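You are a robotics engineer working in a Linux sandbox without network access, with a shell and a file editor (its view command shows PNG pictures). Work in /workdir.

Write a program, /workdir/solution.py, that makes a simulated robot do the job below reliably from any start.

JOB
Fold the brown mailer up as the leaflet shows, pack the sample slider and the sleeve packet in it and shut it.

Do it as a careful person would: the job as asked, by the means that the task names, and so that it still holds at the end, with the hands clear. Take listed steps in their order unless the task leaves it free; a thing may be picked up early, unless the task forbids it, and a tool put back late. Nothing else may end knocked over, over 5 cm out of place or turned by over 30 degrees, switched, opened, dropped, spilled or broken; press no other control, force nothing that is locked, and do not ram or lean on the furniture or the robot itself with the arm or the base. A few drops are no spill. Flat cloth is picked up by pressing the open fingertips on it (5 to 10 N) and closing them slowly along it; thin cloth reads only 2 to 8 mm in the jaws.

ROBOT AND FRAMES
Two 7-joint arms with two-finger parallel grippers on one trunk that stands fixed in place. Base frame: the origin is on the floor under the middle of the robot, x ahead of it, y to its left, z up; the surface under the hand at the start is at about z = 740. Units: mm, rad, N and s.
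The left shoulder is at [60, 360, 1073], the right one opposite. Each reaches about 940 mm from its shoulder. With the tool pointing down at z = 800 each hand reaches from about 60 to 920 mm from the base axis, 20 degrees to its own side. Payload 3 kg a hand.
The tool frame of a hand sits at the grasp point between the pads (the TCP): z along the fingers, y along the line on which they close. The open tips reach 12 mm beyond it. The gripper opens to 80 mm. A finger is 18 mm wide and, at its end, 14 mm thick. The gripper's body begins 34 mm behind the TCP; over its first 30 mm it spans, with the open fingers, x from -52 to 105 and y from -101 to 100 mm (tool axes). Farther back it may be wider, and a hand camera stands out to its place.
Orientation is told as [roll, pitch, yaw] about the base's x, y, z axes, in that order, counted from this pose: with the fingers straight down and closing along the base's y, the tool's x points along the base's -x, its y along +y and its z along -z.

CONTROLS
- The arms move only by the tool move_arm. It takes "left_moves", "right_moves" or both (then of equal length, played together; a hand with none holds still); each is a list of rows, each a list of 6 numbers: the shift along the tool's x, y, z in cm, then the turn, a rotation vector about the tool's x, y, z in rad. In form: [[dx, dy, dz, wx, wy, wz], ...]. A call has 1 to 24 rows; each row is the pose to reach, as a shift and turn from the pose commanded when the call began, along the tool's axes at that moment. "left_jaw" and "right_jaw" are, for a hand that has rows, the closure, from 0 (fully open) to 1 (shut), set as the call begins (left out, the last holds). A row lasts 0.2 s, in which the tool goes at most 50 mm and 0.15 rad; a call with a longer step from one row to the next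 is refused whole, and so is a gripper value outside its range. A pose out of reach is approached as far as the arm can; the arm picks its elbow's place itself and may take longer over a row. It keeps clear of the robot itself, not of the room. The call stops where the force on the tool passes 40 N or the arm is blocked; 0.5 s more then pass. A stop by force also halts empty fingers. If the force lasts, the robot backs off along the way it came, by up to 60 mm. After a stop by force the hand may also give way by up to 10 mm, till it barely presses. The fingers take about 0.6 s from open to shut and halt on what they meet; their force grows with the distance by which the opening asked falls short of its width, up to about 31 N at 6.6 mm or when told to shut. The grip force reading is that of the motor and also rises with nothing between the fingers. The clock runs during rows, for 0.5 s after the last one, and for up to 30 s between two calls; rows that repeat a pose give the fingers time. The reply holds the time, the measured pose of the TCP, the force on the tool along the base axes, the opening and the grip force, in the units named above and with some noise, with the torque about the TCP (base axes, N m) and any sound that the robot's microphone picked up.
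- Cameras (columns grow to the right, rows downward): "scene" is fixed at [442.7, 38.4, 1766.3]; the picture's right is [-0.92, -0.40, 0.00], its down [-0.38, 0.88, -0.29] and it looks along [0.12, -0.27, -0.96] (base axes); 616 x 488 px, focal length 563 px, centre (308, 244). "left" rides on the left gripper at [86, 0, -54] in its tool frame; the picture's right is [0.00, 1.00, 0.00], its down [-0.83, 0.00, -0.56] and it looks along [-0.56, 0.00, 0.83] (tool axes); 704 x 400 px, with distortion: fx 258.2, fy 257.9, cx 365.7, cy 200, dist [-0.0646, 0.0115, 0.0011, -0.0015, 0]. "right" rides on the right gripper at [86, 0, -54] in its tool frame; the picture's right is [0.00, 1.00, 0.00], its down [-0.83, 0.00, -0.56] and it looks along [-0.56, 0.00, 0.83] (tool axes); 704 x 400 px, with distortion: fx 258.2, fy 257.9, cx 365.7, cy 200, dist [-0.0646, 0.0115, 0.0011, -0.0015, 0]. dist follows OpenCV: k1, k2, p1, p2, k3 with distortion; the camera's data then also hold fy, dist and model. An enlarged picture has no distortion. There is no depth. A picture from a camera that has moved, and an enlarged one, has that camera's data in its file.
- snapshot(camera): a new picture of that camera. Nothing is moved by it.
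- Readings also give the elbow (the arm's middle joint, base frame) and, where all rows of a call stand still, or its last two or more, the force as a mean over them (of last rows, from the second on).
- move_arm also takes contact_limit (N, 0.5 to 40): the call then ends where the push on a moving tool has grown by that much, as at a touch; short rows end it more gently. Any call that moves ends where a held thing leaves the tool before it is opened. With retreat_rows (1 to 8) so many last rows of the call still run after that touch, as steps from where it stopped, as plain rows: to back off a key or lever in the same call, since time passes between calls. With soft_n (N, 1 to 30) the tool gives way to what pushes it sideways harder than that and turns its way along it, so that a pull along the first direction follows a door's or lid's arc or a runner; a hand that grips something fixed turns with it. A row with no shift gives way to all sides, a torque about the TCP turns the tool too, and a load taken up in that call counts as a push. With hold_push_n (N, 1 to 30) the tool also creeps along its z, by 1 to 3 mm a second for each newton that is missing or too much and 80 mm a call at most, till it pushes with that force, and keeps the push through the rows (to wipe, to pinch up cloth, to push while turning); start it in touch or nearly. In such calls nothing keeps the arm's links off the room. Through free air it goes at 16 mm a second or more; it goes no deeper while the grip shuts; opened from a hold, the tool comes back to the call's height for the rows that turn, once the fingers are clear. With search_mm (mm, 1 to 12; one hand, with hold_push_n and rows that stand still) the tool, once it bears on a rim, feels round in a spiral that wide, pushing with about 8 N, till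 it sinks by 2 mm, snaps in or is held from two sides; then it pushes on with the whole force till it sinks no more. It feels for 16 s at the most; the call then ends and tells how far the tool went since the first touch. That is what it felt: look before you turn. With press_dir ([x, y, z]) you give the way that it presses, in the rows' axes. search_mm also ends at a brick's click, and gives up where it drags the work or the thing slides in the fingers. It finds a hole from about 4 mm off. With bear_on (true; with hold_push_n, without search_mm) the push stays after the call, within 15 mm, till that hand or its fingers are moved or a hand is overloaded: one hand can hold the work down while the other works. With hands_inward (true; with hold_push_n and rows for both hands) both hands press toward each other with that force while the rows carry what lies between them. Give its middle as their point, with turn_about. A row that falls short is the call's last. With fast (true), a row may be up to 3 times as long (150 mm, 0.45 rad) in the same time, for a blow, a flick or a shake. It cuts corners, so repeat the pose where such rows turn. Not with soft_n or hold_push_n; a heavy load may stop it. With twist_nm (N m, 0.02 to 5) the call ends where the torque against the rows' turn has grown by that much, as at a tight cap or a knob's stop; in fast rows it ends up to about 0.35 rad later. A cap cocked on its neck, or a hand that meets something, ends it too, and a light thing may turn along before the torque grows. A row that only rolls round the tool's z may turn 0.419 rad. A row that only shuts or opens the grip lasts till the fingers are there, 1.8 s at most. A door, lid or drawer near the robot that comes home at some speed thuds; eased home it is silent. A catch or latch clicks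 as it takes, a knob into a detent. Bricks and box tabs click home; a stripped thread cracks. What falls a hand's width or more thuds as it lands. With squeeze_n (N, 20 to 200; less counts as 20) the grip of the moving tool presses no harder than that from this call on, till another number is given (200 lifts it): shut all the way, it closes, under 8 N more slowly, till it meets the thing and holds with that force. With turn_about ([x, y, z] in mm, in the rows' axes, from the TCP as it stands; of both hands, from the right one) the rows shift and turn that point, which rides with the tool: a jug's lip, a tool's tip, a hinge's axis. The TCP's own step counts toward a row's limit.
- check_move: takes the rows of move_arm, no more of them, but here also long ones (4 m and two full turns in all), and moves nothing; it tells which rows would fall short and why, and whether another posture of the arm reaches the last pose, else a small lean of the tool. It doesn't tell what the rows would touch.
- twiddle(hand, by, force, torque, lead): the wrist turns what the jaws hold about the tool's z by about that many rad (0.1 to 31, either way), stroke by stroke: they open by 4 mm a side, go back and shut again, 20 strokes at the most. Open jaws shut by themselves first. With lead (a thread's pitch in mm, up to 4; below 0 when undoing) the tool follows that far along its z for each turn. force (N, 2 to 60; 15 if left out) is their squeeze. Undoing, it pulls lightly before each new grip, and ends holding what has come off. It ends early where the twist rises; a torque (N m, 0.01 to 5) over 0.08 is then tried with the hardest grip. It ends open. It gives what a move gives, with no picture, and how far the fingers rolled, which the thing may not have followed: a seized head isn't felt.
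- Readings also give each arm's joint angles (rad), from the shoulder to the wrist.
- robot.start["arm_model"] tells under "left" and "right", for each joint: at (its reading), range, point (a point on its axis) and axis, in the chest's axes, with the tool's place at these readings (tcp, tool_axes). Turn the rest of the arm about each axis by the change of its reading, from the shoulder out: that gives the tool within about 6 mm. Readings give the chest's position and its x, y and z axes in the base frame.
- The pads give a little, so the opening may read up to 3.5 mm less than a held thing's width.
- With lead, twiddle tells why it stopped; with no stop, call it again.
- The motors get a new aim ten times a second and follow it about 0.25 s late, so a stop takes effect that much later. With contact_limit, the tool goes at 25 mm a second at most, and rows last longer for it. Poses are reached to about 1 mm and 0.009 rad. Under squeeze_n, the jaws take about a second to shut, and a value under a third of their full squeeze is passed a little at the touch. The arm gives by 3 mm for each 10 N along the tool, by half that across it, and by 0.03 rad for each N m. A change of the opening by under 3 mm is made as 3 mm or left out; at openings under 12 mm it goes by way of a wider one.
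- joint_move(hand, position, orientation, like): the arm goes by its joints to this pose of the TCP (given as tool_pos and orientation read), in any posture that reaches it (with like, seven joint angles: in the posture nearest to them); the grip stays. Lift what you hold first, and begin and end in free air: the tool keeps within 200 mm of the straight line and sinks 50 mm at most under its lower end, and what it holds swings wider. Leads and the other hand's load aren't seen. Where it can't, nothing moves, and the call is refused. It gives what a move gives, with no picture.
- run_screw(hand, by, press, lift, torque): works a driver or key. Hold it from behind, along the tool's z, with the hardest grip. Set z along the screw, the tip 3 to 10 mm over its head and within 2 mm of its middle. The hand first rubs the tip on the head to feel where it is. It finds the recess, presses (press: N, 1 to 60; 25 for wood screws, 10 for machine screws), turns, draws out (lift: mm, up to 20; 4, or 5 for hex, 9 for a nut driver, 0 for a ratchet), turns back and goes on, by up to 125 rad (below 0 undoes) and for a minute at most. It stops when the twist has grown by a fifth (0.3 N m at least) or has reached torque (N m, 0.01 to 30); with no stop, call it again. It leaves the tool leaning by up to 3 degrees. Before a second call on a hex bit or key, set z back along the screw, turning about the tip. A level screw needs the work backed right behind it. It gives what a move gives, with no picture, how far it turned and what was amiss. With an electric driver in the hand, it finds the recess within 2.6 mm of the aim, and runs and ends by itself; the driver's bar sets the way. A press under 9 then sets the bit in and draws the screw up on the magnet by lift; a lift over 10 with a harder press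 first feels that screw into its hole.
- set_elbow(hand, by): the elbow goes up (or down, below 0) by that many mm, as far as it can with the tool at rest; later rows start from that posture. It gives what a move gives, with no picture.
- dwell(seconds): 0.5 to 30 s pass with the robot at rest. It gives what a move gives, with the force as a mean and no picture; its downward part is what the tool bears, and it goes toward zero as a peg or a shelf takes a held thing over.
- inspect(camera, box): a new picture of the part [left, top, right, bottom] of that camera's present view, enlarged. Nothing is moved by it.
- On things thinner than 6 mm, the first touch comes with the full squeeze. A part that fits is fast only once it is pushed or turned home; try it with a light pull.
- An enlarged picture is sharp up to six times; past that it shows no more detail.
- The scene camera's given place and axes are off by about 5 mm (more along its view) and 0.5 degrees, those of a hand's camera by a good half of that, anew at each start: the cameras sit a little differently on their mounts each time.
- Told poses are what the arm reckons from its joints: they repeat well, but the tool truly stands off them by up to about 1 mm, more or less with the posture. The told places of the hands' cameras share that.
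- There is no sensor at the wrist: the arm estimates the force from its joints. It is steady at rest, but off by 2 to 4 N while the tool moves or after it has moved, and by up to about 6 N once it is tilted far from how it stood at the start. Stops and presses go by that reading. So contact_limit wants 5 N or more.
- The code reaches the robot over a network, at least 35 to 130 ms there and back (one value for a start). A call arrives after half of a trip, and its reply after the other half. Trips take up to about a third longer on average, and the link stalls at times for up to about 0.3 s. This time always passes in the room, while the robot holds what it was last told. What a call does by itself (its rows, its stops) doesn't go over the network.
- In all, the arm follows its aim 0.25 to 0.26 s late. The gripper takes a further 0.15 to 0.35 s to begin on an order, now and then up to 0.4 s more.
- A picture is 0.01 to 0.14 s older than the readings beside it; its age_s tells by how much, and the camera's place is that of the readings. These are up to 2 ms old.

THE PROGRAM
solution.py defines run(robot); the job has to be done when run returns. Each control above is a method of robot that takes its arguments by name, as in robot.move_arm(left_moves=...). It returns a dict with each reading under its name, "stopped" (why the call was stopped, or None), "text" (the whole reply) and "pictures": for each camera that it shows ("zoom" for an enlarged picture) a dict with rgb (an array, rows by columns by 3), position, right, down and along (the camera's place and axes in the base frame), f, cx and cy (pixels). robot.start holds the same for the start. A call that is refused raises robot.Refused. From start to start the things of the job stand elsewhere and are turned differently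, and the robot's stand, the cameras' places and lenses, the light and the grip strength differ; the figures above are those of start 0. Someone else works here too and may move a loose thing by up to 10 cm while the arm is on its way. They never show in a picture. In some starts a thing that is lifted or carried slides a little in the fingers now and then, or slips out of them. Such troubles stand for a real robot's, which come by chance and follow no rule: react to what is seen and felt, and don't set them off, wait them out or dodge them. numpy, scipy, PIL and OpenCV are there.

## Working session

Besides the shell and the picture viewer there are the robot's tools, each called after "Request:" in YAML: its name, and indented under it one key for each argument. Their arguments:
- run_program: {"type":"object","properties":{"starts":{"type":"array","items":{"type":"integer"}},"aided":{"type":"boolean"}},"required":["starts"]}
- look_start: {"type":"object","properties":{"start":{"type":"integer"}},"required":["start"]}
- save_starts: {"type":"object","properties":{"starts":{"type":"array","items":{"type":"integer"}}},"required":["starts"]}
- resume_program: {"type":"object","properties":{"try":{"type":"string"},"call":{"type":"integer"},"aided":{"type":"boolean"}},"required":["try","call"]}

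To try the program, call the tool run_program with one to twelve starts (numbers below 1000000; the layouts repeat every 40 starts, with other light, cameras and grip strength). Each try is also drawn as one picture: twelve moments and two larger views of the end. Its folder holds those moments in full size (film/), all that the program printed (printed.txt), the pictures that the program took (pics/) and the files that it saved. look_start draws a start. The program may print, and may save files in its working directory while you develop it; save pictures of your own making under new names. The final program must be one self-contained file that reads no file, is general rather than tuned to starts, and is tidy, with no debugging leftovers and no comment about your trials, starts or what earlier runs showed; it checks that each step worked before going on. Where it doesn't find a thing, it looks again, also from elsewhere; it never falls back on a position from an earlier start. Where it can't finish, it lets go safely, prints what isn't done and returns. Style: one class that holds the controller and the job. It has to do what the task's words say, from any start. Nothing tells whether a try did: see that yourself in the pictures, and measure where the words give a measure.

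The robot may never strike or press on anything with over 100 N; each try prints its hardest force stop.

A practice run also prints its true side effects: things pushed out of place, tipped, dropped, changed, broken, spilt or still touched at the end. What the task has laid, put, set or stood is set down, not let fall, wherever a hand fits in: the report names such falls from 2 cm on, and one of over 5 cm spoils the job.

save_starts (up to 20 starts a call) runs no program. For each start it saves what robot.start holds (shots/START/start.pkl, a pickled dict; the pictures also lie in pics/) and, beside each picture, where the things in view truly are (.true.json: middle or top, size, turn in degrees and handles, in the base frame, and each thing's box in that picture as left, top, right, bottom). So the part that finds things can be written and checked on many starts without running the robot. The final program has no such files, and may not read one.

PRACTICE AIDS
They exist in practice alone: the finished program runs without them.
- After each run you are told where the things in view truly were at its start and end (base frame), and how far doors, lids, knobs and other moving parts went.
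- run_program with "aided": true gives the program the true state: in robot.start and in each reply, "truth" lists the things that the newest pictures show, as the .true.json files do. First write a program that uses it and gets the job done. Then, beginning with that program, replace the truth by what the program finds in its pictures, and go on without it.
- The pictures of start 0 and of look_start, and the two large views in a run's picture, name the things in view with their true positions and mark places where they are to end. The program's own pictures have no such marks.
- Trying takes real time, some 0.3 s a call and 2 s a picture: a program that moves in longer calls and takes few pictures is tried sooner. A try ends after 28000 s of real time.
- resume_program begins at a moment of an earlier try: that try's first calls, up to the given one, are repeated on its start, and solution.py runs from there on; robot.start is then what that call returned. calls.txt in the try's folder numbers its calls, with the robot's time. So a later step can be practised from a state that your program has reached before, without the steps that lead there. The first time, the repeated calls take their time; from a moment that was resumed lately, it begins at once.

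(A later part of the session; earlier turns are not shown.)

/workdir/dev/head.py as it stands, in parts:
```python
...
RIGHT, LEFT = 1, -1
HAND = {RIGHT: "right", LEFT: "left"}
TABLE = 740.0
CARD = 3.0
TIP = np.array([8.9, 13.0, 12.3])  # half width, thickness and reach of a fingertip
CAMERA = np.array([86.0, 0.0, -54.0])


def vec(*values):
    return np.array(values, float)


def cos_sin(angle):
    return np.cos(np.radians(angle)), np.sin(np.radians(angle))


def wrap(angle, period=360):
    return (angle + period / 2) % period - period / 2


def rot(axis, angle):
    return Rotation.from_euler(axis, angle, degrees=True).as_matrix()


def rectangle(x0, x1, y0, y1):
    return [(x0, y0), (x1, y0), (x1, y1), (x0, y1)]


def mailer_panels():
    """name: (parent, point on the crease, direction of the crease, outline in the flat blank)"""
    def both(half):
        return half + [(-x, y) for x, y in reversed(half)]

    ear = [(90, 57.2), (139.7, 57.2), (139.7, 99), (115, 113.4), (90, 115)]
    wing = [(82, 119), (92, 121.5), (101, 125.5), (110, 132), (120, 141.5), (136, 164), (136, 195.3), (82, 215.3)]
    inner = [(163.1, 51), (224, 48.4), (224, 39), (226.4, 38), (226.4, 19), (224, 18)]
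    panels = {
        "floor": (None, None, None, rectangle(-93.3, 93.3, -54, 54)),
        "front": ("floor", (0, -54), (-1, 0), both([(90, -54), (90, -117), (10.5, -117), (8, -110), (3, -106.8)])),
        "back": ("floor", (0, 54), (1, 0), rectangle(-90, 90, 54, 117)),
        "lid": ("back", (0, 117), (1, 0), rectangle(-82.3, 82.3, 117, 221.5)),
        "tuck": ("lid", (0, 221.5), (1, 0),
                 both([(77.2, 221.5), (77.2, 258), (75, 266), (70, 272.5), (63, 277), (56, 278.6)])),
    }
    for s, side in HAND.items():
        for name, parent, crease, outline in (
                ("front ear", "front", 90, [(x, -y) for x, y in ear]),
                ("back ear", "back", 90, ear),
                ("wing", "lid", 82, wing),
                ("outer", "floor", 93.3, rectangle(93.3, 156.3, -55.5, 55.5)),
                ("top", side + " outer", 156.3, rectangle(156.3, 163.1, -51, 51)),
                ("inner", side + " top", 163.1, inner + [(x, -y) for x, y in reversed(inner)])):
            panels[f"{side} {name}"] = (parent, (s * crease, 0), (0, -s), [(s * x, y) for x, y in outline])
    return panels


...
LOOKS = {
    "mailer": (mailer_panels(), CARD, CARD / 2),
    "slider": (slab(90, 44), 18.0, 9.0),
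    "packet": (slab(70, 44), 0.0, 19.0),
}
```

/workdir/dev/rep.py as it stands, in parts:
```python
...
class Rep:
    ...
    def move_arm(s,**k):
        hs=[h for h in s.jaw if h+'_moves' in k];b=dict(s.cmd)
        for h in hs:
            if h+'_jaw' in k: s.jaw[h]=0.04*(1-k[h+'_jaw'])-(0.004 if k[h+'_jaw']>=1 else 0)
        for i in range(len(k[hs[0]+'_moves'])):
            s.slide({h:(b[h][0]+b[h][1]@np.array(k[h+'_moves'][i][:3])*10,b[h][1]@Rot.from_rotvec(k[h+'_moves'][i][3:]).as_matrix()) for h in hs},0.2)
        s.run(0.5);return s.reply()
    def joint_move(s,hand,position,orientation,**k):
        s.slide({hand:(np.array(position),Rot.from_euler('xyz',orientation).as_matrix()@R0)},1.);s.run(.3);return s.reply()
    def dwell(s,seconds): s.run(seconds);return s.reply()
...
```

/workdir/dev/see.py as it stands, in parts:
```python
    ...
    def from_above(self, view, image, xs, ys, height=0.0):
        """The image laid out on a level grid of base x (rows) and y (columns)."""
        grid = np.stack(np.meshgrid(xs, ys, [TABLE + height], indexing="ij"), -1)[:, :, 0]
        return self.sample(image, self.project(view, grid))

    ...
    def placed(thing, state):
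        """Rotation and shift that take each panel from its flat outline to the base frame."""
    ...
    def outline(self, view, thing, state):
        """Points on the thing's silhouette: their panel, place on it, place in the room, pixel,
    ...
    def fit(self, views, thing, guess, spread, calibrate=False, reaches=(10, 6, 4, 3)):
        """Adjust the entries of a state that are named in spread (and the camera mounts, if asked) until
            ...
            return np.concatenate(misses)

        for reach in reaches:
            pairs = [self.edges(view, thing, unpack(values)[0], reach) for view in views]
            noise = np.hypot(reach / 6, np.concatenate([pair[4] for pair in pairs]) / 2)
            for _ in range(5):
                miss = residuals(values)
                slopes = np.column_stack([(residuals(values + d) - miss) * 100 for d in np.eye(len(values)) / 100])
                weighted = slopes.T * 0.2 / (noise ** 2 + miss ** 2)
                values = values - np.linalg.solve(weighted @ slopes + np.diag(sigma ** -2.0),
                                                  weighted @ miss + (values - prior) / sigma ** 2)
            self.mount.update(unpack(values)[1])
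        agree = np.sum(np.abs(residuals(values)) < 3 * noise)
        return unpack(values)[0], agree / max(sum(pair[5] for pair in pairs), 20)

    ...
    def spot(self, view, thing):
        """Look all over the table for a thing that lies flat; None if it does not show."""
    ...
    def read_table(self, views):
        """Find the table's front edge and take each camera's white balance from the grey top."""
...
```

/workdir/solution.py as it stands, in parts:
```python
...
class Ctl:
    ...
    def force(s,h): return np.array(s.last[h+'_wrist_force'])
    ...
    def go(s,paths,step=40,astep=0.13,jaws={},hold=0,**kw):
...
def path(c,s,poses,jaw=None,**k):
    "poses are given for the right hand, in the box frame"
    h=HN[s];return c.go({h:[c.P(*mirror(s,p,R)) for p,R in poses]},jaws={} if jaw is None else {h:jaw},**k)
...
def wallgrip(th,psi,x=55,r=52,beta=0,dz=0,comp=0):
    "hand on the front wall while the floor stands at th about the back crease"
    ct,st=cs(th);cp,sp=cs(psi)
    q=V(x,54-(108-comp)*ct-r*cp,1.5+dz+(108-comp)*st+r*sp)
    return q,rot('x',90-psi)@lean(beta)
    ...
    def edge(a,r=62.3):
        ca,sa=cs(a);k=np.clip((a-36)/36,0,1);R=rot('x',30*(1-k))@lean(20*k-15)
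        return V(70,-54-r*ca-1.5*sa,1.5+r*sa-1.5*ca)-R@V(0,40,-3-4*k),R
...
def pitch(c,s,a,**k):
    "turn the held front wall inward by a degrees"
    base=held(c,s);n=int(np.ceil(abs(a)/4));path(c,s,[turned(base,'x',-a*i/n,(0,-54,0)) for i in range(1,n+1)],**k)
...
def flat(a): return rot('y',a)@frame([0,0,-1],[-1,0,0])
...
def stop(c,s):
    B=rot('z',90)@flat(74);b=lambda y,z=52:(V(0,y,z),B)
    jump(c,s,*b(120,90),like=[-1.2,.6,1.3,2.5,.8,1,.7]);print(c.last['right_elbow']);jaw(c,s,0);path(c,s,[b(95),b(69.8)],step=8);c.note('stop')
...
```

```bash
cd /workdir/dev; python - <<'EOF'
s=open('head.py').read()
s=s.replace('''def rectangle(''','''def facing(yaw, lean=0, pitch=0):
    """Fingers down and turned by yaw; then the wrist leans toward +x by lean and toward -y by pitch."""
    return rot("x", pitch) @ rot("y", lean) @ rot("z", yaw) @ np.diag([-1.0, 1.0, -1.0])


def reaching(point, axes, offset):
    """The pose that brings a place on the hand (offset, in tool axes) to a point."""
    return vec(*point) - axes @ vec(*offset), axes


def shifted(pose, *shift):
    return pose[0] + vec(*shift), pose[1]


def turned(pose, axis, angle, pivot):
    turn = rot(axis, angle)
    return vec(*pivot) + turn @ (pose[0] - vec(*pivot)), turn @ pose[1]


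def mirrored(s, pose):
    flip = np.diag([s, 1.0, 1.0])
    return flip @ pose[0], flip @ pose[1] @ np.diag([1.0, s, 1.0])


def rectangle(''')
s=s.replace('''CAMERA = np.array([86.0, 0.0, -54.0])
''','''CAMERA = np.array([86.0, 0.0, -54.0])
INWARD, FORWARD, OUTWARD = 0, 90, 180  # yaws of a hand in the box frame, named for where its camera stands
STIFFNESS = 2.8  # N for each mm that the arm gives

# Postures to ask of joint_move
ELBOW_UP = [0.35, -0.1, 0.1, 2.5, 0.2, 0.8, -0.7]
WRIST_ROLLED = [0.5, 0.6, 0.0, 2.5, -1.5, 0.9, 0.7]
ELBOW_OUT = [-1.2, 0.6, 1.3, 2.5, 0.8, 1.0, 0.7]

LOOSE = dict(x=20, y=20, yaw=10)  # spread of a pose that the pictures alone decide
ITEMS = {"slider": LEFT, "packet": RIGHT}  # the half of the box that each goes into
''')
s+='''

class Setback(Exception):
    """A step did not come out as it should."""
'''
open('head.py','w').write(s)
s=open('see.py').read()
s=s.replace("slopes.T * 0.2 /","slopes.T * (0.02 if calibrate else 0.2) /")
open('see.py','w').write(s)
EOF
cat > ctl.py <<'EOF'


class Packer:
    def __init__(self, robot):
        self.robot = robot
        self.readings = robot.start
        self.aim = {s: self.pose(s) for s in HAND}
        self.mount = {s: np.zeros(6) for s in HAND}
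        self.balance = {}
        self.edge = None
        self.things = {}
        self.holder = None
        self.clicks = 0

    # Moving

    def keep(self, reply):
        if "left_tool_pos" in reply:
            self.readings = reply
        self.clicks += sum(line.count("click") for line in reply["text"].splitlines() if line.startswith("heard"))
        return reply

    def pose(self, s):
        turn = Rotation.from_euler("xyz", self.readings[HAND[s] + "_orientation"]).as_matrix()
        return vec(*self.readings[HAND[s] + "_tool_pos"]), turn @ facing(0)

    def gap(self, s):
        return self.readings[HAND[s] + "_finger_gap"]

    def wait(self, seconds):
        self.keep(self.robot.dwell(seconds=seconds))

    def rows(self, paths, step, turn):
        """Cut the paths of one or both hands into rows of at most step and turn."""
        rows = {s: [self.aim[s]] for s in paths}
        for goals in zip(*paths.values()):
            legs = {s: (rows[s][-1], goal[0] - rows[s][-1][0],
                        Rotation.from_matrix(rows[s][-1][1].T @ goal[1]).as_rotvec()) for s, goal in zip(paths, goals)}
            count = int(max(max(np.linalg.norm(shift) / step, np.degrees(np.linalg.norm(spin)) / turn)
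                            for _, shift, spin in legs.values()) - 1e-6) + 1
            for s, ((place, axes), shift, spin) in legs.items():
                rows[s] += [(place + shift * t, axes @ Rotation.from_rotvec(spin * t).as_matrix())
                            for t in np.arange(1, count + 1) / count]
        return {s: rows[s][1:] for s in paths}

    def play(self, paths, opening=None, step=40, turn=7.4, hold=0, may_stop=False, **options):
        """Move hands through lists of base-frame poses. Returns whether they came to the end."""
        rows = {s: path + path[-1:] * hold for s, path in self.rows(paths, step, turn).items()}
        for first in range(0, len(next(iter(rows.values()))), 24):
            call = dict(options)
            for s in rows:
                place, axes = self.aim[s]
                call[HAND[s] + "_moves"] = [
                    [*((p - place) @ axes / 10).tolist(), *Rotation.from_matrix(axes.T @ r).as_rotvec().tolist()]
                    for p, r in rows[s][first:first + 24]]
                if opening is not None and first == 0:
                    call[HAND[s] + "_jaw"] = 1 - opening / 80
            reply = self.keep(self.robot.move_arm(**call))
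            if reply["stopped"] or "short by" in reply["text"]:
                self.aim.update({s: self.pose(s) for s in (HAND if reply["stopped"] else rows)})
                if may_stop:
                    return False
                raise Setback(reply["stopped"] or "a pose is out of reach")
            self.aim.update({s: rows[s][first:first + 24][-1] for s in rows})
        return True

    def swing_arm(self, s, pose, posture=ELBOW_UP):
        orientation = Rotation.from_matrix(pose[1] @ facing(0)).as_euler("xyz")
        reply = self.keep(self.robot.joint_move(hand=HAND[s], position=pose[0].tolist(),
                                                orientation=orientation.tolist(), like=posture))
        self.aim[s] = self.pose(s) if reply["stopped"] else pose
        if reply["stopped"]:
            raise Setback(reply["stopped"])

    def jaws(self, s, opening, hold=0):
        self.play({s: [self.aim[s]]}, opening, hold=hold)

    @property
    def box(self):
        return self.things["mailer"]

    def frame(self):
        return vec(self.box["x"], self.box["y"], TABLE), rot("z", self.box["yaw"])

    def to_base(self, s, pose):
        (origin, axes), (place, turn) = self.frame(), mirrored(s, pose)
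        return origin + axes @ place, axes @ turn

    def to_box(self, s, pose):
        origin, axes = self.frame()
        return mirrored(s, ((pose[0] - origin) @ axes, axes.T @ pose[1]))

    def here(self, s):
        return self.to_box(s, self.aim[s])

    def stroke(self, s, poses, opening=None, **how):
        """Move one hand through box-frame poses."""
        return self.play({s: [self.to_base(s, pose) for pose in poses]}, opening, **how)

    def withdraw(self, s):
        """Go up and out to the hand's own side, where the arm is free to change its posture."""
        place, axes = self.aim[s]
        station = vec(max(self.box["x"], 430), self.box["y"] - 290 * s, TABLE + 220)
        if np.linalg.norm(place - station) > 1:
            self.play({s: [(vec(*place[:2], max(place[2], TABLE + 110)), axes), (station, axes)]})
        return station

    def approach(self, s, pose, posture=ELBOW_UP):
        """Come to a box-frame pose from above, in a fresh posture."""
        self.swing_arm(s, (self.withdraw(s), self.to_base(s, pose)[1]), posture)
        self.stroke(s, [shifted(pose, 0, 0, max(110 - pose[0][2], 0)), pose])

    def press(self, s, point, axes, force, opening):
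        """Bear down on flat card with the lower fingertip."""
        pose = vec(*point, CARD + np.abs(axes[2]) @ (TIP + [0, opening / 2, 0])), axes
        self.stroke(s, [shifted(pose, 0, 0, 12)])
        self.stroke(s, [shifted(pose, 0, 0, 3)], step=5)
        self.stroke(s, [shifted(pose, 0, 0, -force / STIFFNESS)], step=1.2)

    def bear(self, s, force=10):
        """Raise or lower a hand that holds the box until it presses it on the table with this force."""
        for _ in range(5):
            missing = force - (self.pose(s)[0] - self.aim[s][0])[2] * STIFFNESS
            if abs(missing) < 2.5:
                return
            self.play({s: [shifted(self.aim[s], 0, 0, -min(missing / STIFFNESS, 4))]}, step=1.3)

    def pinch(self, s, what):
        self.jaws(s, 0, hold=5)
        if not 1.5 < self.gap(s) < 5:
            raise Setback(f"the fingers missed the {what}")
EOF
cat > job.py <<'EOF'

    def aim_camera(self, eye, target):
        """The hand's pose that puts its camera at eye with target in the clear part of the picture."""
        dx, dy, dz = target - eye
        tilt = np.degrees(np.arctan2(np.hypot(dx, dy), -dz))
        return reaching(eye, rot("z", np.degrees(np.arctan2(dy, dx))) @ facing(0, 22 - tilt), CAMERA)

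    def overview(self, shift=(0, 0, 0)):
        """Both cameras' pictures of the whole table."""
        poses = {s: [shifted(self.aim[s], 0, 0, max(TABLE + 180 - self.aim[s][0][2], 0)),
                     shifted((vec(420, -220 * s, TABLE + 500), facing(0, 6)), *shift)] for s in HAND}
        self.play(poses, 80)
        return [self.view(s) for s in HAND]

    def survey(self, *names):
        """Find things that lie flat anywhere on the table, from further places if need be."""
        missing = list(names)
        for shift in ((0, 0, 0), (110, 70, -70), (60, -110, -120), (-40, 0, 40)):
            views = self.overview(shift)
            if self.edge is None:
                self.read_table(views)
            for thing in list(missing):
                state = self.spot(views[0], thing) or self.spot(views[1], thing)
                if state:
                    self.things[thing] = self.fit(views, thing, state, LOOSE)[0]
                    missing.remove(thing)
            if not missing:
                return views
        raise Setback("cannot see the " + " or the ".join(missing))

    def calibrate(self):
        """Learn how the cameras sit on their mounts from views of the flat blank from several sides."""
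        for _ in range(3):
            self.survey("mailer")
            middle = self.to_base(RIGHT, (vec(0, 60, 0), np.eye(3)))[0]
            views = []
            for s in HAND:
                self.play({-s: [(vec(400, 400 * s, TABLE + 410), facing(0))]})
                for yaw, height, back in ((0, 380, 80), (70 * s, 330, 120), (-50 * s, 300, 26)):
                    eye = middle + rot("z", yaw) @ vec(-back, 0, height)
                    self.play({s: [self.aim_camera(eye, middle)]}, hold=2)
                    views.append(self.view(s))
            self.play({LEFT: [(vec(400, 400, TABLE + 410), facing(0))]})
            state, _ = self.fit(views, "mailer", self.box, LOOSE, calibrate=True, reaches=(10, 6, 4, 3, 3))
            if all(self.fit([view], "mailer", state, dict(x=0.1), reaches=(3,))[1] > 0.7 for view in views):
                return
            self.mount = {s: np.zeros(6) for s in HAND}
        raise Setback("the pictures of the blank do not agree")

    def inspect(self, **folds):
        """Look at the mailer with the free hands and bring its pose and folds up to date.
        folds: what has changed since the last look, as name=(expected angle, spread)."""
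        origin = self.frame()[0]
        views = []
        for s in HAND:
            if s != self.holder:
                eye = vec(max(origin[0], 430) - 120, origin[1] - 270 * s, TABLE + 370)
                self.withdraw(s)
                self.swing_arm(s, self.aim_camera(eye, origin + [0, 0, 50]))
                self.jaws(s, 80)
                views.append(self.view(s))
        spread = dict({name: 2 for name in LOOKS["mailer"][0] if name != "floor"}, **LOOSE)
        guess = dict(self.box)
        for name, (angle, width) in folds.items():
            guess[name.replace("_", " ")], spread[name.replace("_", " ")] = angle, width
        state, share = self.fit(views, "mailer", guess, spread, reaches=(14, 10, 6, 4, 3))
        self.things["mailer"] = state
        return views, share

    # The slider and the packet

    def pick_up(self, thing):
        """Take an item across its width, by its upper half, and lift it a little. Returns the hand."""
        for _ in range(5):
            s = RIGHT if self.things[thing]["y"] < 0 else LEFT
            self.play({s: [self.over(thing, 200), self.over(thing, 110)]}, 80, hold=1)
            state = self.spot(self.view(s), thing)
            if not state:
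                self.survey(thing)
                continue
            known, self.things[thing] = self.things[thing], state
            if np.hypot(state["x"] - known["x"], state["y"] - known["y"]) > 15:
                continue
            self.play({s: [self.over(thing, 110), self.over(thing, 38)]})
            if self.play({s: [self.over(thing, 20)]}, step=4, may_stop=True, contact_limit=10):
                self.jaws(s, 0, hold=4)
                self.play({s: [self.over(thing, 30)]}, step=5, may_stop=True)
                if self.carries(s):
                    return s
            self.jaws(s, 80, hold=2)
            self.play({s: [shifted(self.aim[s], 0, 0, 90)]})
        raise Setback(f"cannot pick up the {thing}")

    def over(self, thing, height):
        state = self.things[thing]
        return vec(state["x"], state["y"], TABLE + height), rot("z", wrap(state["yaw"], 180)) @ facing(0, -5)

    def carries(self, s):
        return 38 < self.gap(s) < 48

    def keep_out(self, xs, ys):
        """The parts of the table that the blank and the hands will sweep."""
        mask = np.zeros((len(xs), len(ys)), np.uint8)

        def cover(points):
            cells = (np.asarray(points)[:, 1::-1] - [ys[0], xs[0]]) / (xs[1] - xs[0])
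            cv2.fillPoly(mask, [np.round(cells).astype(np.int32)], 1)

        turn = self.turn_left()
        for t in np.linspace(0, 1, 40):
            state = self.on_the_way(turn * t, min(2 * t, 1))
            for panel, axes, shift in zip(LOOKS["mailer"][0].values(), *self.placed("mailer", state)):
                cover(np.c_[panel[3], np.zeros(len(panel[3]))] @ axes.T + shift)
        goal = vec(state["x"], state["y"])
        cover(goal + rectangle(-32, 32, -345, 345))
        cover(goal + rectangle(-110, 170, -215, 215))
        return ndimage.distance_transform_edt(mask == 0) * (xs[1] - xs[0]) < 22

    def clear_away(self, thing, views):
        """Move an item to the nearest bare place if it lies in the way. Returns whether it did."""
        xs, ys = np.arange(self.edge - 60, self.edge + 480, 4), np.arange(-700, 700, 4)
        state = self.things[thing]
        offsets = np.stack(np.meshgrid(*[np.arange(-60, 61, 4)] * 2, [0], indexing="ij"), -1)[:, :, 0]
        footprint = (np.abs(offsets @ rot("z", state["yaw"]))[..., :2] <= LOOKS[thing][0]["body"][3][2]).all(-1)
        distance = np.hypot(xs[:, None] - state["x"], ys - state["y"])
        swept = ndimage.binary_dilation(self.keep_out(xs, ys), footprint)
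        if not swept.flat[distance.argmin()]:
            return False
        view = views[int(state["y"] > 0)]
        rgb = self.from_above(view, view["rgb"], xs, ys) * self.balance[view["hand"]]
        grey = rgb.mean(2) / np.median(rgb[20:100, 70:-70].mean(2))
        bare = (np.abs(np.log(grey + 0.01)) < 0.45) & (np.ptp(rgb, axis=2) < 0.2 * rgb.max(2)) | (distance < 70)
        bare[xs < self.edge + 5] = False
        taken = swept | ndimage.binary_dilation(~ndimage.median_filter(bare, 3), footprint)
        cost = np.where(ndimage.binary_dilation(taken, iterations=5) | (xs[:, None] > self.edge + 300), np.inf, distance)
        if np.isinf(cost.min()):
            raise Setback(f"there is no room to put the {thing} aside")
        row, column = np.unravel_index(cost.argmin(), cost.shape)
        s = self.pick_up(thing)
        self.things[thing].update(x=xs[row], y=ys[column])
        if self.play({s: [self.over(thing, 30)]}, step=20, may_stop=True):
            self.play({s: [self.over(thing, 19.5)]}, step=2.5, may_stop=True, contact_limit=8)
        self.jaws(s, 80, hold=2)
        return True

    def pack(self, thing):
        half = ITEMS[thing]
        s = self.pick_up(thing)
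        axes = facing(FORWARD, 0, 5)
        x = 34 * half * s
        self.stroke(s, [(vec(250, -12, 30), axes), (vec(190, -12, 30), axes), (vec(190, -12, 96), axes),
                        (vec(x, -12, 96), axes), (vec(x, 2, 96), axes), (vec(x, 2, 48), axes)], step=20)
        self.stroke(s, [(vec(x, 2, 35.5), axes)], step=3, may_stop=True, contact_limit=10)
        self.jaws(s, 52, hold=3)
        self.stroke(s, [(vec(x, 2, 90), axes), (vec(x, -14, 110), axes), (vec(250, -14, 140), axes)], step=20)

    # Bringing the blank to the table's edge

    def turn_left(self):
        return wrap(-90 - self.box["yaw"])

    def on_the_way(self, turn, share):
        """The blank turned about its centre of mass, which has gone that share of the way to its goal."""
        now = vec(self.box["x"], self.box["y"]) + (rot("z", self.box["yaw"]) @ [0, 62, 0])[:2]
        yaw = self.box["yaw"] + turn
        x, y = now + (vec(self.edge + 138, 0) - now) * share - (rot("z", yaw) @ [0, 62, 0])[:2]
        return dict(x=x, y=y, yaw=yaw)

    def herd(self):
        """Slide and turn the blank with a fingertip in each of two opposite notches of its outline."""
        def notch(state, corner, clearance):
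            axes = rot("z", state["yaw"])
            reach = vec(139.7, 55.5) + clearance + TIP[:2] @ np.abs(axes[:2, :2])
            return vec(state["x"], state["y"], TABLE + TIP[2]) + axes @ vec(*(corner * reach), 0)

        def tips(state, clearance, heights):
            return {s: (notch(state, corner * s, clearance) + [0, 0, heights[s]], facing(0)) for s in HAND}

        def visit(stops, **how):
            self.play({s: [stop[s] for stop in stops] for s in HAND}, **how)

        wanted, choices = self.turn_left(), []
        for corner in (vec(1, 1), vec(1, -1), vec(-1, 1), vec(-1, -1)):
            slant = wrap(self.box["yaw"] + np.degrees(np.arctan2(66 * corner[1], 150 * corner[0])) + 90)
            if abs(slant) <= 78:
                turn = np.clip(slant + wanted, -78, 78) - slant
                choices.append(((round(abs(wanted - turn)), max(abs(slant), abs(slant + turn))), turn, corner))
        _, turn, corner = min(choices, key=lambda choice: choice[0])
        start = self.box
        visit([{s: (vec(start["x"], start["y"] - 250 * s, TABLE + 180), facing(0)) for s in HAND},
               tips(start, 12, {RIGHT: 110, LEFT: 110})])
        state, share = self.fit([self.view(s) for s in HAND], "mailer", start, LOOSE)
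        if share < 0.6 or np.hypot(state["x"] - start["x"], state["y"] - start["y"]) > 6:
            return
        start = self.things["mailer"] = state
        visit([tips(start, 12, {RIGHT: 10, LEFT: 10})], opening=0)
        heights = {RIGHT: 1.3, LEFT: 1.3}

        def skim(states, clearance, **how):
            visit([tips(state, clearance, heights) for state in states], **how)
            for s in HAND:
                heights[s] += 0.8 * (TABLE + TIP[2] + 1.3 - self.pose(s)[0][2])

        skim([start], 12)
        skim([start], 12)
        skim([start], 1, step=4)
        end = self.on_the_way(turn, 1)
        travel = np.radians(abs(turn)) * 200 + np.hypot(end["x"] - start["x"], end["y"] - start["y"])
        legs = int(travel / 40) + 1
        for leg in range(legs):
            fractions = (leg + np.arange(1, 5) / 4) / legs
            skim([self.on_the_way(turn * t, min(t * (2 if abs(turn) > 40 else 1), 1)) for t in fractions], 1)
        visit([tips(end, 5, {RIGHT: 13, LEFT: 13}), tips(end, 5, {RIGHT: 110, LEFT: 110})])

    def lay_out(self):
        """Lay the blank with its lid away from the robot and its front wall over the table's edge."""
        for _ in range(12):
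            views = self.survey("mailer", *ITEMS)
            if any(self.clear_away(thing, views) for thing in ITEMS):
                continue
            if abs(self.turn_left()) < 2.5 and abs(self.box["x"] - self.edge - 76) < 6 and abs(self.box["y"]) < 12:
                return
            self.herd()
        raise Setback("cannot bring the blank to the table's edge")

    # Folding

    @staticmethod
    def on_front(x, depth, wall=90, lean=0, floor=0, slack=0):
        """A grip on the front wall, depth from its crease, while the floor is tipped up about the back crease."""
        (cf, sf), (cw, sw) = cos_sin(floor), cos_sin(wall)
        place = vec(x, 54 - (108 - slack) * cf - depth * cw, CARD / 2 + (108 - slack) * sf + depth * sw)
        return place, facing(OUTWARD, lean, 90 - wall)

    def raise_walls(self):
        """Lift the front wall where it overhangs, then tip the floor over by it to break the back crease."""
        def under(angle, radius=62.3):
            (c, n), late = cos_sin(angle), np.clip(angle / 36 - 1, 0, 1)
            point = 70, -54 - radius * c - 1.5 * n, 1.5 + radius * n - 1.5 * c
            return reaching(point, facing(OUTWARD, 20 * late - 15, 30 * (1 - late)), (0, 40, -3 - 4 * late))

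        def tipped(angles, slack=0):
            return [self.on_front(70, 50, max(90, a - 8), 5, a, slack * min(a / 15, 1)) for a in angles]

        self.inspect()
        pin, prop = facing(OUTWARD, 20, 0.4), facing(OUTWARD, 30)
        self.approach(LEFT, (vec(35, 58, 80), pin))
        self.approach(RIGHT, shifted(under(0, 75), 0, 0, 70), WRIST_ROLLED)
        self.press(LEFT, (35, 58), pin, 22, 80)
        self.stroke(RIGHT, [under(0, 75), under(-8, 75), under(-8)], step=20)
        self.stroke(RIGHT, [under(angle) for angle in range(0, 73, 6)], step=8)
        self.stroke(RIGHT, tipped([0]), 40, step=8)
        self.pinch(RIGHT, "front wall")
        self.holder = RIGHT
        self.stroke(LEFT, [(vec(35, 58, 35), pin), (vec(60, 200, 45), prop)], 20)
        self.press(LEFT, (60, 200), prop, 15, 0)
        self.stroke(RIGHT, tipped(range(8, 113, 8), 1))
        self.stroke(LEFT, [(vec(60, 200, 22), prop), (vec(70, 222, 30), prop), (vec(250, 222, 110), prop)])
        self.stroke(RIGHT, tipped(range(118, 143, 6), 1))
        self.wait(9)
        self.stroke(RIGHT, tipped(range(140, -1, -10)))
        self.bear(RIGHT)
        self.inspect(front=(90, 2), back=(82, 8))

    def fold_ears(self, s):
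        """Sweep one side's two ears inward with a fingertip and hold each until its crease has set."""
        def front(x, y, z=32):
            return reaching((x, y, z), facing(FORWARD), (0, 46.5, 8))

        def behind(x, y, z=28):
            return reaching((x, y, z), facing(OUTWARD, 38), (0, -21.5, 8))

        def back(x, y, z=33):
            return reaching((x, y, z), facing(FORWARD, 0, 22), (0, 46.5, 8))

        self.approach(s, front(165, -80, 100))
        self.stroke(s, [front(*p) for p in ((165, -80), (126, -75), (124, -50), (114, -33), (98, -24), (78, -20),
                                            (60, -21), (50, -26))], step=10)
        self.wait(3)
        self.stroke(s, [front(*p) for p in ((60, -21), (78, -20), (98, -22), (125, -22), (190, -22, 90))], step=15)
        self.stroke(s, [behind(190, 88, 90)], 30)
        self.stroke(s, [behind(*p) for p in ((170, 88), (126, 88), (126, 60), (120, 40), (111, 20), (140, 30),
                                             (180, 40))], step=12)
        self.stroke(s, [behind(200, 30, 80), back(175, 30, 70)], 80)
        self.stroke(s, [back(*p) for p in ((158, 30), (155, 60), (138, 58), (124, 40), (106, 24), (92, 20), (78, 22),
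                                           (62, 30), (52, 38))], step=10)
        self.wait(3)
        self.stroke(s, [back(*p) for p in ((62, 30), (78, 22), (102, 18), (125, 18), (190, 20, 90))], step=15)
        self.inspect(**{HAND[s] + "_front_ear": (75, 15), HAND[s] + "_back_ear": (75, 15)})

    def tilt_front(self, angle):
        """Turn the held front wall inward about its crease."""
        start, count = self.here(self.holder), int(np.ceil(abs(angle) / 4))
        self.stroke(self.holder, [turned(start, "x", -angle * (i + 1) / count, (0, -54, 0)) for i in range(count)])
        self.box["front"] += angle

    def hand_over(self, grip):
        """The free hand takes the front wall and the other lets go."""
        s = -self.holder
        self.approach(s, shifted(grip, 15, 0, 80))
        self.jaws(s, 16)
        self.stroke(s, [shifted(grip, 0, 0, 55), grip], step=15)
        self.pinch(s, "front wall")
        self.holder, old = s, self.here(-s)
        self.jaws(-s, 16)
        self.stroke(-s, [shifted(old, 0, 0, 60), shifted(old, 150, 0, 110)])
        self.bear(s)

    def square_up(self, s):
        """Pull the back wall upright by a lid wing and lean the front wall in, so that the ears clamp it."""
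        def hook(x, y, z=84):
            return reaching((x, y, z), facing(INWARD, 72), (0, 40, 8))

        self.approach(s, hook(190, 105))
        self.stroke(s, [hook(107, 105), hook(107, 43)], step=12)
        self.tilt_front(7.5)
        self.stroke(s, [hook(*p) for p in ((107, 75), (122, 100, 110), (122, 145, 115), (122, 120, 115),
                                           (190, 120, 115))], step=15)

    def fold_side(self, s):
        """Raise an outer wall, roll the inner wall over the ears and press its tabs into the floor."""
        def lower_tip(x, z, lean, opening):
            return reaching((x, 0, z), facing(FORWARD, lean), (0, -opening / 2, TIP[2]))

        def arc(angle, radius=110):
            c, n = cos_sin(angle)
            return lower_tip(93.3 + radius * c + 2 * n, 1.5 + radius * n - 2 * c, 40, 80)

        grip = self.to_box(-s, self.pose(-s))[0], self.here(-s)[1]
        self.approach(s, lower_tip(260, 80, 40, 80))
        self.stroke(-s, [turned(grip, "y", angle, (93.3, 0, 0)) for angle in (0, 2, 4, 6, 8)])
        self.stroke(s, [lower_tip(250, 16, 40, 80), lower_tip(205, 16, 40, 80)], step=15)
        self.stroke(-s, [turned(grip, "y", angle, (93.3, 0, 0)) for angle in (6, 4, 2, 0)])
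        self.bear(-s, 12)
        self.stroke(s, [arc(angle) for angle in (20, 35, 50, 65, 80, 95)], step=15)
        self.wait(2)
        self.stroke(s, [arc(75), arc(55, 112), lower_tip(185, 130, 40, 80), lower_tip(240, 130, 40, 80)], step=20)
        self.stroke(s, [lower_tip(240, 50, 55, 42)], 42, hold=3)
        clicks = self.clicks
        self.stroke(s, [lower_tip(*p, 42) for p in ((190, 41, 55), (96, 41, 55), (95.5, 40, 40), (95.5, 40, 12),
                                                    (95.5, 36, 0), (95.5, 23, 0))], step=10, turn=4.6)
        for opening in (32, 22, 12):
            self.stroke(s, [lower_tip(95.5, 23, 0, opening)], opening, hold=3)
        self.stroke(s, [lower_tip(95, 23, 0, 9.8)], 0, hold=4)
        if s == RIGHT:
            self.tilt_front(-3)
        self.jaws(s, 8.5, hold=5)
        self.stroke(s, [lower_tip(95, 14, 0, 9.8)], step=1.3)
        self.stroke(s, [lower_tip(95, 23, 0, 9.8)], step=4)
        self.jaws(s, 24)
        self.stroke(s, [lower_tip(95, 100, 0, 9.8), lower_tip(200, 130, 0, 9.8)])
        if self.clicks < clicks + 2:
            raise Setback(f"the {HAND[s]} wall's tabs did not click home")
        self.box.update({HAND[s] + " " + name: angle for name, angle in (
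            ("outer", 90), ("top", 81), ("inner", 99), ("front ear", 90), ("back ear", 90))}, front=90, back=89)

    def take_front(self, s):
        """Grip the finished box by its front wall, coming in ahead of the lid's wings."""
        grip = self.on_front(30, 50)
        self.approach(s, (vec(170, -112, 95), grip[1]))
        self.stroke(s, [shifted(grip, 0, -58, 41), shifted(grip, 0, -22, 38), shifted(grip, 0, -22, 0), grip], step=20)
        self.pinch(s, "front wall")
        self.holder = s
        self.bear(s)

    def let_go(self):
        s, self.holder = self.holder, None
        grip = self.here(s)
        self.jaws(s, 80, hold=3)
        self.stroke(s, [shifted(grip, 0, -22, 4), shifted(grip, 0, -22, 42), shifted(grip, 0, -58, 48)], step=20)
        self.withdraw(s)

    def fold_wing(self, s):
        """Sweep a wing forward and in, then pinch it flat against the lid so that it stays square."""
        def finger(x, y, opening=48):
            return reaching((x, y, 124), facing(INWARD, 80), (0, -opening / 2, TIP[2]))

        self.take_front(-s)
        self.approach(s, finger(190, 105))
        self.jaws(s, 48)
        self.stroke(s, [finger(*p) for p in ((120, 100), (118, 50), (104, 32), (84, 24), (64, 23), (50, 32),
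                                             (47, 36))], step=10)
        self.stroke(s, [finger(47, 43, 17)], 17, hold=3)
        self.wait(2.5)
        self.stroke(s, [finger(47, 36)], 48, hold=2)
        self.stroke(s, [finger(64, 23), finger(100, 23), finger(190, 23)], step=15)
        self.withdraw(s)

    def turn_box(self):
        """Turn the held box so that its back faces the other hand."""
        s = self.holder
        self.bear(s, 3)
        start, origin = self.aim[s], self.frame()[0]
        shift = vec(max(490 - origin[0], 0), -origin[1], 0)
        self.play({s: [shifted(turned(start, "z", 90 * s * t, origin), *shift * t) for t in np.arange(1, 16) / 15]})
        self.box.update(x=origin[0] + shift[0], y=0, yaw=wrap(self.box["yaw"] + 90 * s))

    @staticmethod
    def along_tuck(lid, tuck, distance, off=0):
        """A point that far along the tuck from its crease, and off its middle plane to the outside."""
        (cl, sl), (c, n) = cos_sin(lid), cos_sin(lid + tuck)
        return vec(0, 54 - 104.5 * sl - distance * n + off * c, 64.5 + 104.5 * cl + distance * c + off * n)

    def fold_tuck(self, s):
        def grip(lid, tuck, distance=52):
            return self.along_tuck(lid, tuck, distance), facing(INWARD, 0, lid + tuck)

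        self.approach(s, grip(0, 0, 110))
        self.stroke(s, [grip(0, 0)], step=15)
        self.pinch(s, "tuck")
        self.stroke(s, [grip(-min(6, angle / 5), angle) for angle in range(7, 92, 7)])
        self.wait(9)
        self.stroke(s, [grip(-4, angle) for angle in range(85, 50, -8)])
        self.jaws(s, 48)
        self.stroke(s, [grip(-4, 53, 110)], step=15)

    def back_up(self, s):
        """Set two fingertips against the back wall, so that the box cannot slide away."""
        axes = rot("z", 90) @ facing(INWARD, 74)
        self.approach(s, (vec(0, 120, 90), axes), ELBOW_OUT)
        self.stroke(s, [(vec(0, 95, 52), axes), (vec(0, 68.3, 52), axes)], step=8)

    def close_lid(self, s):
        """Lower the lid with one fingertip curling the tuck in behind the front wall and the other on top."""
        opening = 32

        def straddle(lid, tuck, pitch=12):
            axes = facing(INWARD, 0, pitch)
            c, n = cos_sin(min(lid + tuck - pitch, 90))
            lid_normal = vec(0, *cos_sin(lid))
            root = self.along_tuck(lid, tuck, 0, CARD / 2)
            along = self.along_tuck(lid, tuck, 1, CARD / 2) - root
            deepest = (CARD / 2 - (root + opening * axes[:, 1] - [0, 54, 64.5]) @ lid_normal) / (along @ lid_normal)
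            point = self.along_tuck(lid, tuck, min(38 - TIP[1] * n, deepest), CARD / 2 + TIP[1] * c)
            return reaching(point, axes, (0, -opening / 2, TIP[2]))

        def on_lid(lid, y, pitch=0):
            c, n = cos_sin(lid)
            point = 0, y, 64.5 + ((54 - y) * c + CARD / 2) / n
            return reaching(point, facing(INWARD, 0, pitch), (0, opening / 2, TIP[2]))

        self.stroke(s, [shifted(straddle(0, 53), 0, -10, 45)], opening)
        self.stroke(s, [shifted(straddle(0, 53), 0, -6, 8)])
        self.stroke(s, [straddle(*p) for p in ((0, 53), (5, 59), (12, 70), (20, 82), (28, 93), (36, 103), (44, 112),
                                               (52, 119, 14), (58, 119, 18), (64, 114, 20), (70, 108, 20))], step=5)
        for point in ((72, -16, 12), (76, -22, 4), (82, -25), (87, -25), (92, -25)):
            self.stroke(s, [on_lid(*point)], step=3, may_stop=True) or self.stroke(s, [on_lid(*point)], step=3)
        self.wait(8)
        self.stroke(s, [shifted(self.here(s), 0, 0, 8), shifted(self.here(s), 0, 0, 70)], step=10)
        self.stroke(-s, [shifted(self.here(-s), 0, 40, 0), shifted(self.here(-s), 0, 70, 100)])

    # The job

    def prepare(self):
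        for s in HAND:
            self.swing_arm(s, (vec(420, -220 * s, TABLE + 500), facing(0, 6)))
        self.calibrate()

    def left_ears(self):
        self.fold_ears(LEFT)
        self.tilt_front(-5)
        self.hand_over(self.on_front(76, 29.5, 85))
        self.inspect()

    def right_ears(self):
        self.fold_ears(RIGHT)

    def right_side(self):
        self.square_up(RIGHT)
        self.fold_side(RIGHT)
        self.inspect()

    def left_side(self):
        self.hand_over(self.on_front(70, 50, 90, 5))
        self.inspect()
        self.fold_side(LEFT)
        self.let_go()

    def pack_items(self):
        for thing in ITEMS:
            self.inspect()
            self.pack(thing)

    def wings(self):
        self.inspect()
        self.fold_wing(LEFT)
        self.let_go()
        self.inspect(left_wing=(91, 6))
        self.fold_wing(RIGHT)
        self.turn_box()
        self.let_go()
        self.inspect(right_wing=(91, 6))

    def shut(self):
        self.back_up(RIGHT)
        self.fold_tuck(LEFT)
        self.close_lid(LEFT)
        self.inspect(lid=(90, 5), tuck=(90, 2))

    def steps(self):
        return [self.prepare, self.lay_out, self.raise_walls, self.left_ears, self.right_ears, self.right_side,
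                self.left_side, self.pack_items, self.wings, self.shut]

    def run(self):
        for step in self.steps():
            step()


def run(robot):
    Packer(robot).run()
EOF
cat > harness.py <<'EOF'


# ---- development harness
import pickle, traceback, base64, zlib
SHORT=lambda k:k.replace('brown mailer ','').replace('wall top','top').replace(' wall','').replace(' flap','').replace('lid wing','wing').replace('brown ','').replace('sample ','').replace('sleeve ','')
ABBR=lambda k:k.replace('right ','R').replace('left ','L').replace('front ear','fe').replace('back ear','be')
class Counting:
    def __init__(s,r,n): s.r=r;s.n=n;s.start=r.start;s.Refused=r.Refused
    def __getattr__(s,k):
        def f(**a):
            out=getattr(s.r,k)(**a);s.n+=1;return out
        return f
class Dev(Packer):
    def __init__(s,robot,n=0):
        s.T={};s.seen={};s.saved=[];super().__init__(Counting(robot,n));s.keep(dict(robot.start,text=''))
    def log(s,*a): open('dev.txt','a').write('#%d t%.0f '%(s.robot.n,s.readings['time'])+' '.join(map(str,a))+'\n')
    def keep(s,r):
        super().keep(r)
        for t in r.get('truth') or []: s.T[SHORT(t['name'])]=dict(t,at=s.readings['time'])
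        if 'left_elbow' in r: open('log.txt','a').write(json.dumps(dict({k:r[k] for k in r if k.startswith(('left_','right_','time'))},n=s.robot.n,truth={SHORT(t['name']):t.get('now',t.get('centre',[])+[t.get('yaw')]) for t in r.get('truth') or []}))+'\n')
        for l in r['text'].split('\n'):
            if l.startswith(('stopped','heard')) or 'short by' in l: s.log('  !',l[:170])
        return r
    def true(s,tag):
        A={k:v['now'] for k,v in s.T.items() if 'now' in v and abs(v['now']-s.seen.get(k,0))>1.5};s.seen.update(A)
        e=''
        if 'mailer' in s.T and 'mailer' in s.things:
            t=s.T['mailer'];d=s.frame()[1].T@(vec(*t['centre'])-s.frame()[0]);e='true-est(%.1f %.1f z%.0f %.1f)'%(*d,wrap(t['yaw']-s.box['yaw']))
        s.log(tag,e,' '.join('%s=%.0f'%(ABBR(k),v) for k,v in A.items()),*['%s%s'%(k[0].upper(),np.round(np.r_[s.frame()[1].T@(vec(*s.T[k]['centre'])-vec(*s.T['mailer']['centre'])),wrap(s.T[k]['yaw']-s.T['mailer']['yaw'],180)]).astype(int).tolist()) for k in ITEMS if k in s.T and tag.startswith(('pack','clear','close'))])
    def view(s,h):
        v=super().view(h);s.saved.append(dict(view={k:x for k,x in v.items() if k!='rgb'},n=s.robot.n,truth=dict(s.T),state=dict(s.things.get('mailer',{})),mount=dict(s.mount),balance=dict(s.balance),edge=s.edge,holder=s.holder));pickle.dump(s.saved,open('views.pkl','wb'));return v
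    def inspect(s,*a,**k):
        r=super().inspect(*a,**k)
        s.log('    look',' '.join('%s=%.0f(%s)'%(ABBR(n),v,'%.0f'%s.T[n]['now'] if n in s.T else '?') for n,v in s.box.items() if n not in LOOSE and (n.replace(' ','_') in k or (n in s.T and abs(v-s.T[n]['now'])>4))),'share %.2f'%r[1]);return r
    def dump(s,name):
        open('state_%s_%d.txt'%(name,s.robot.n),'w').write(base64.b64encode(zlib.compress(pickle.dumps({k:v for k,v in vars(s).items() if k not in('robot','readings','saved','T')}))).decode())
import json
def _wrap(name):
    f=getattr(Dev,name)
    def g(s,*a,**k):
        r=f(s,*a,**k);s.true(name+' '+' '.join(str(x) for x in a if isinstance(x,(int,str))));return r
    setattr(Dev,name,g)
for _n in 'calibrate survey herd pick_up pack inspect pinch raise_walls hand_over square_up fold_side take_front let_go fold_wing turn_box back_up fold_tuck close_lid'.split():
    if hasattr(Dev,_n): _wrap(_n)
def run(robot):
    c=Dev(robot,RESUME[1] if RESUME else 0);steps=c.steps()
    if RESUME:
        vars(c).update(pickle.loads(zlib.decompress(base64.b64decode(RESUME[2]))));steps=steps[[f.__name__ for f in steps].index(RESUME[0]):]
    try:
        for f in steps:
            c.dump(f.__name__);c.log('==',f.__name__,'edge',c.edge);f()
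            if f.__name__==UNTIL: break
        print('OK')
    except Exception as e:
        tb=traceback.extract_tb(e.__traceback__);m='FAILED %r at %s'%(e,' > '.join('%s:%d'%(t.name,t.lineno) for t in tb if t.name not in('g','run','f')));c.true(m);print(m)
EOF
cat > b.sh <<'EOF'
#!/bin/bash
# b.sh final | b.sh [UNTIL] [run_dir step]
cd /workdir/dev
cat head.py ctl.py see.py job.py > ../solution.py
[ "$1" = final ] && exit
python - "$@" <<'P'
import sys,glob
a=sys.argv[1:]+['']*3;R=None
if a[1]:
    f=sorted(glob.glob(f'/workdir/runs/{a[1]}*/state_{a[2]}_*.txt'))[-1];R=(a[2],int(f[:-4].split('_')[-1]),open(f).read());print(f.split('/')[3],'call',R[1])
open('/workdir/solution.py','a').write(open('harness.py').read()+f'\nRESUME={R!r}\nUNTIL={a[0]!r}\n')
P
python -c "exec(open('/workdir/solution.py').read())"
EOF
chmod +x b.sh; ./b.sh; python -m pyflakes ../solution.py 2>&1 | head
```

```text
python3.13: No module named pyflakes
```

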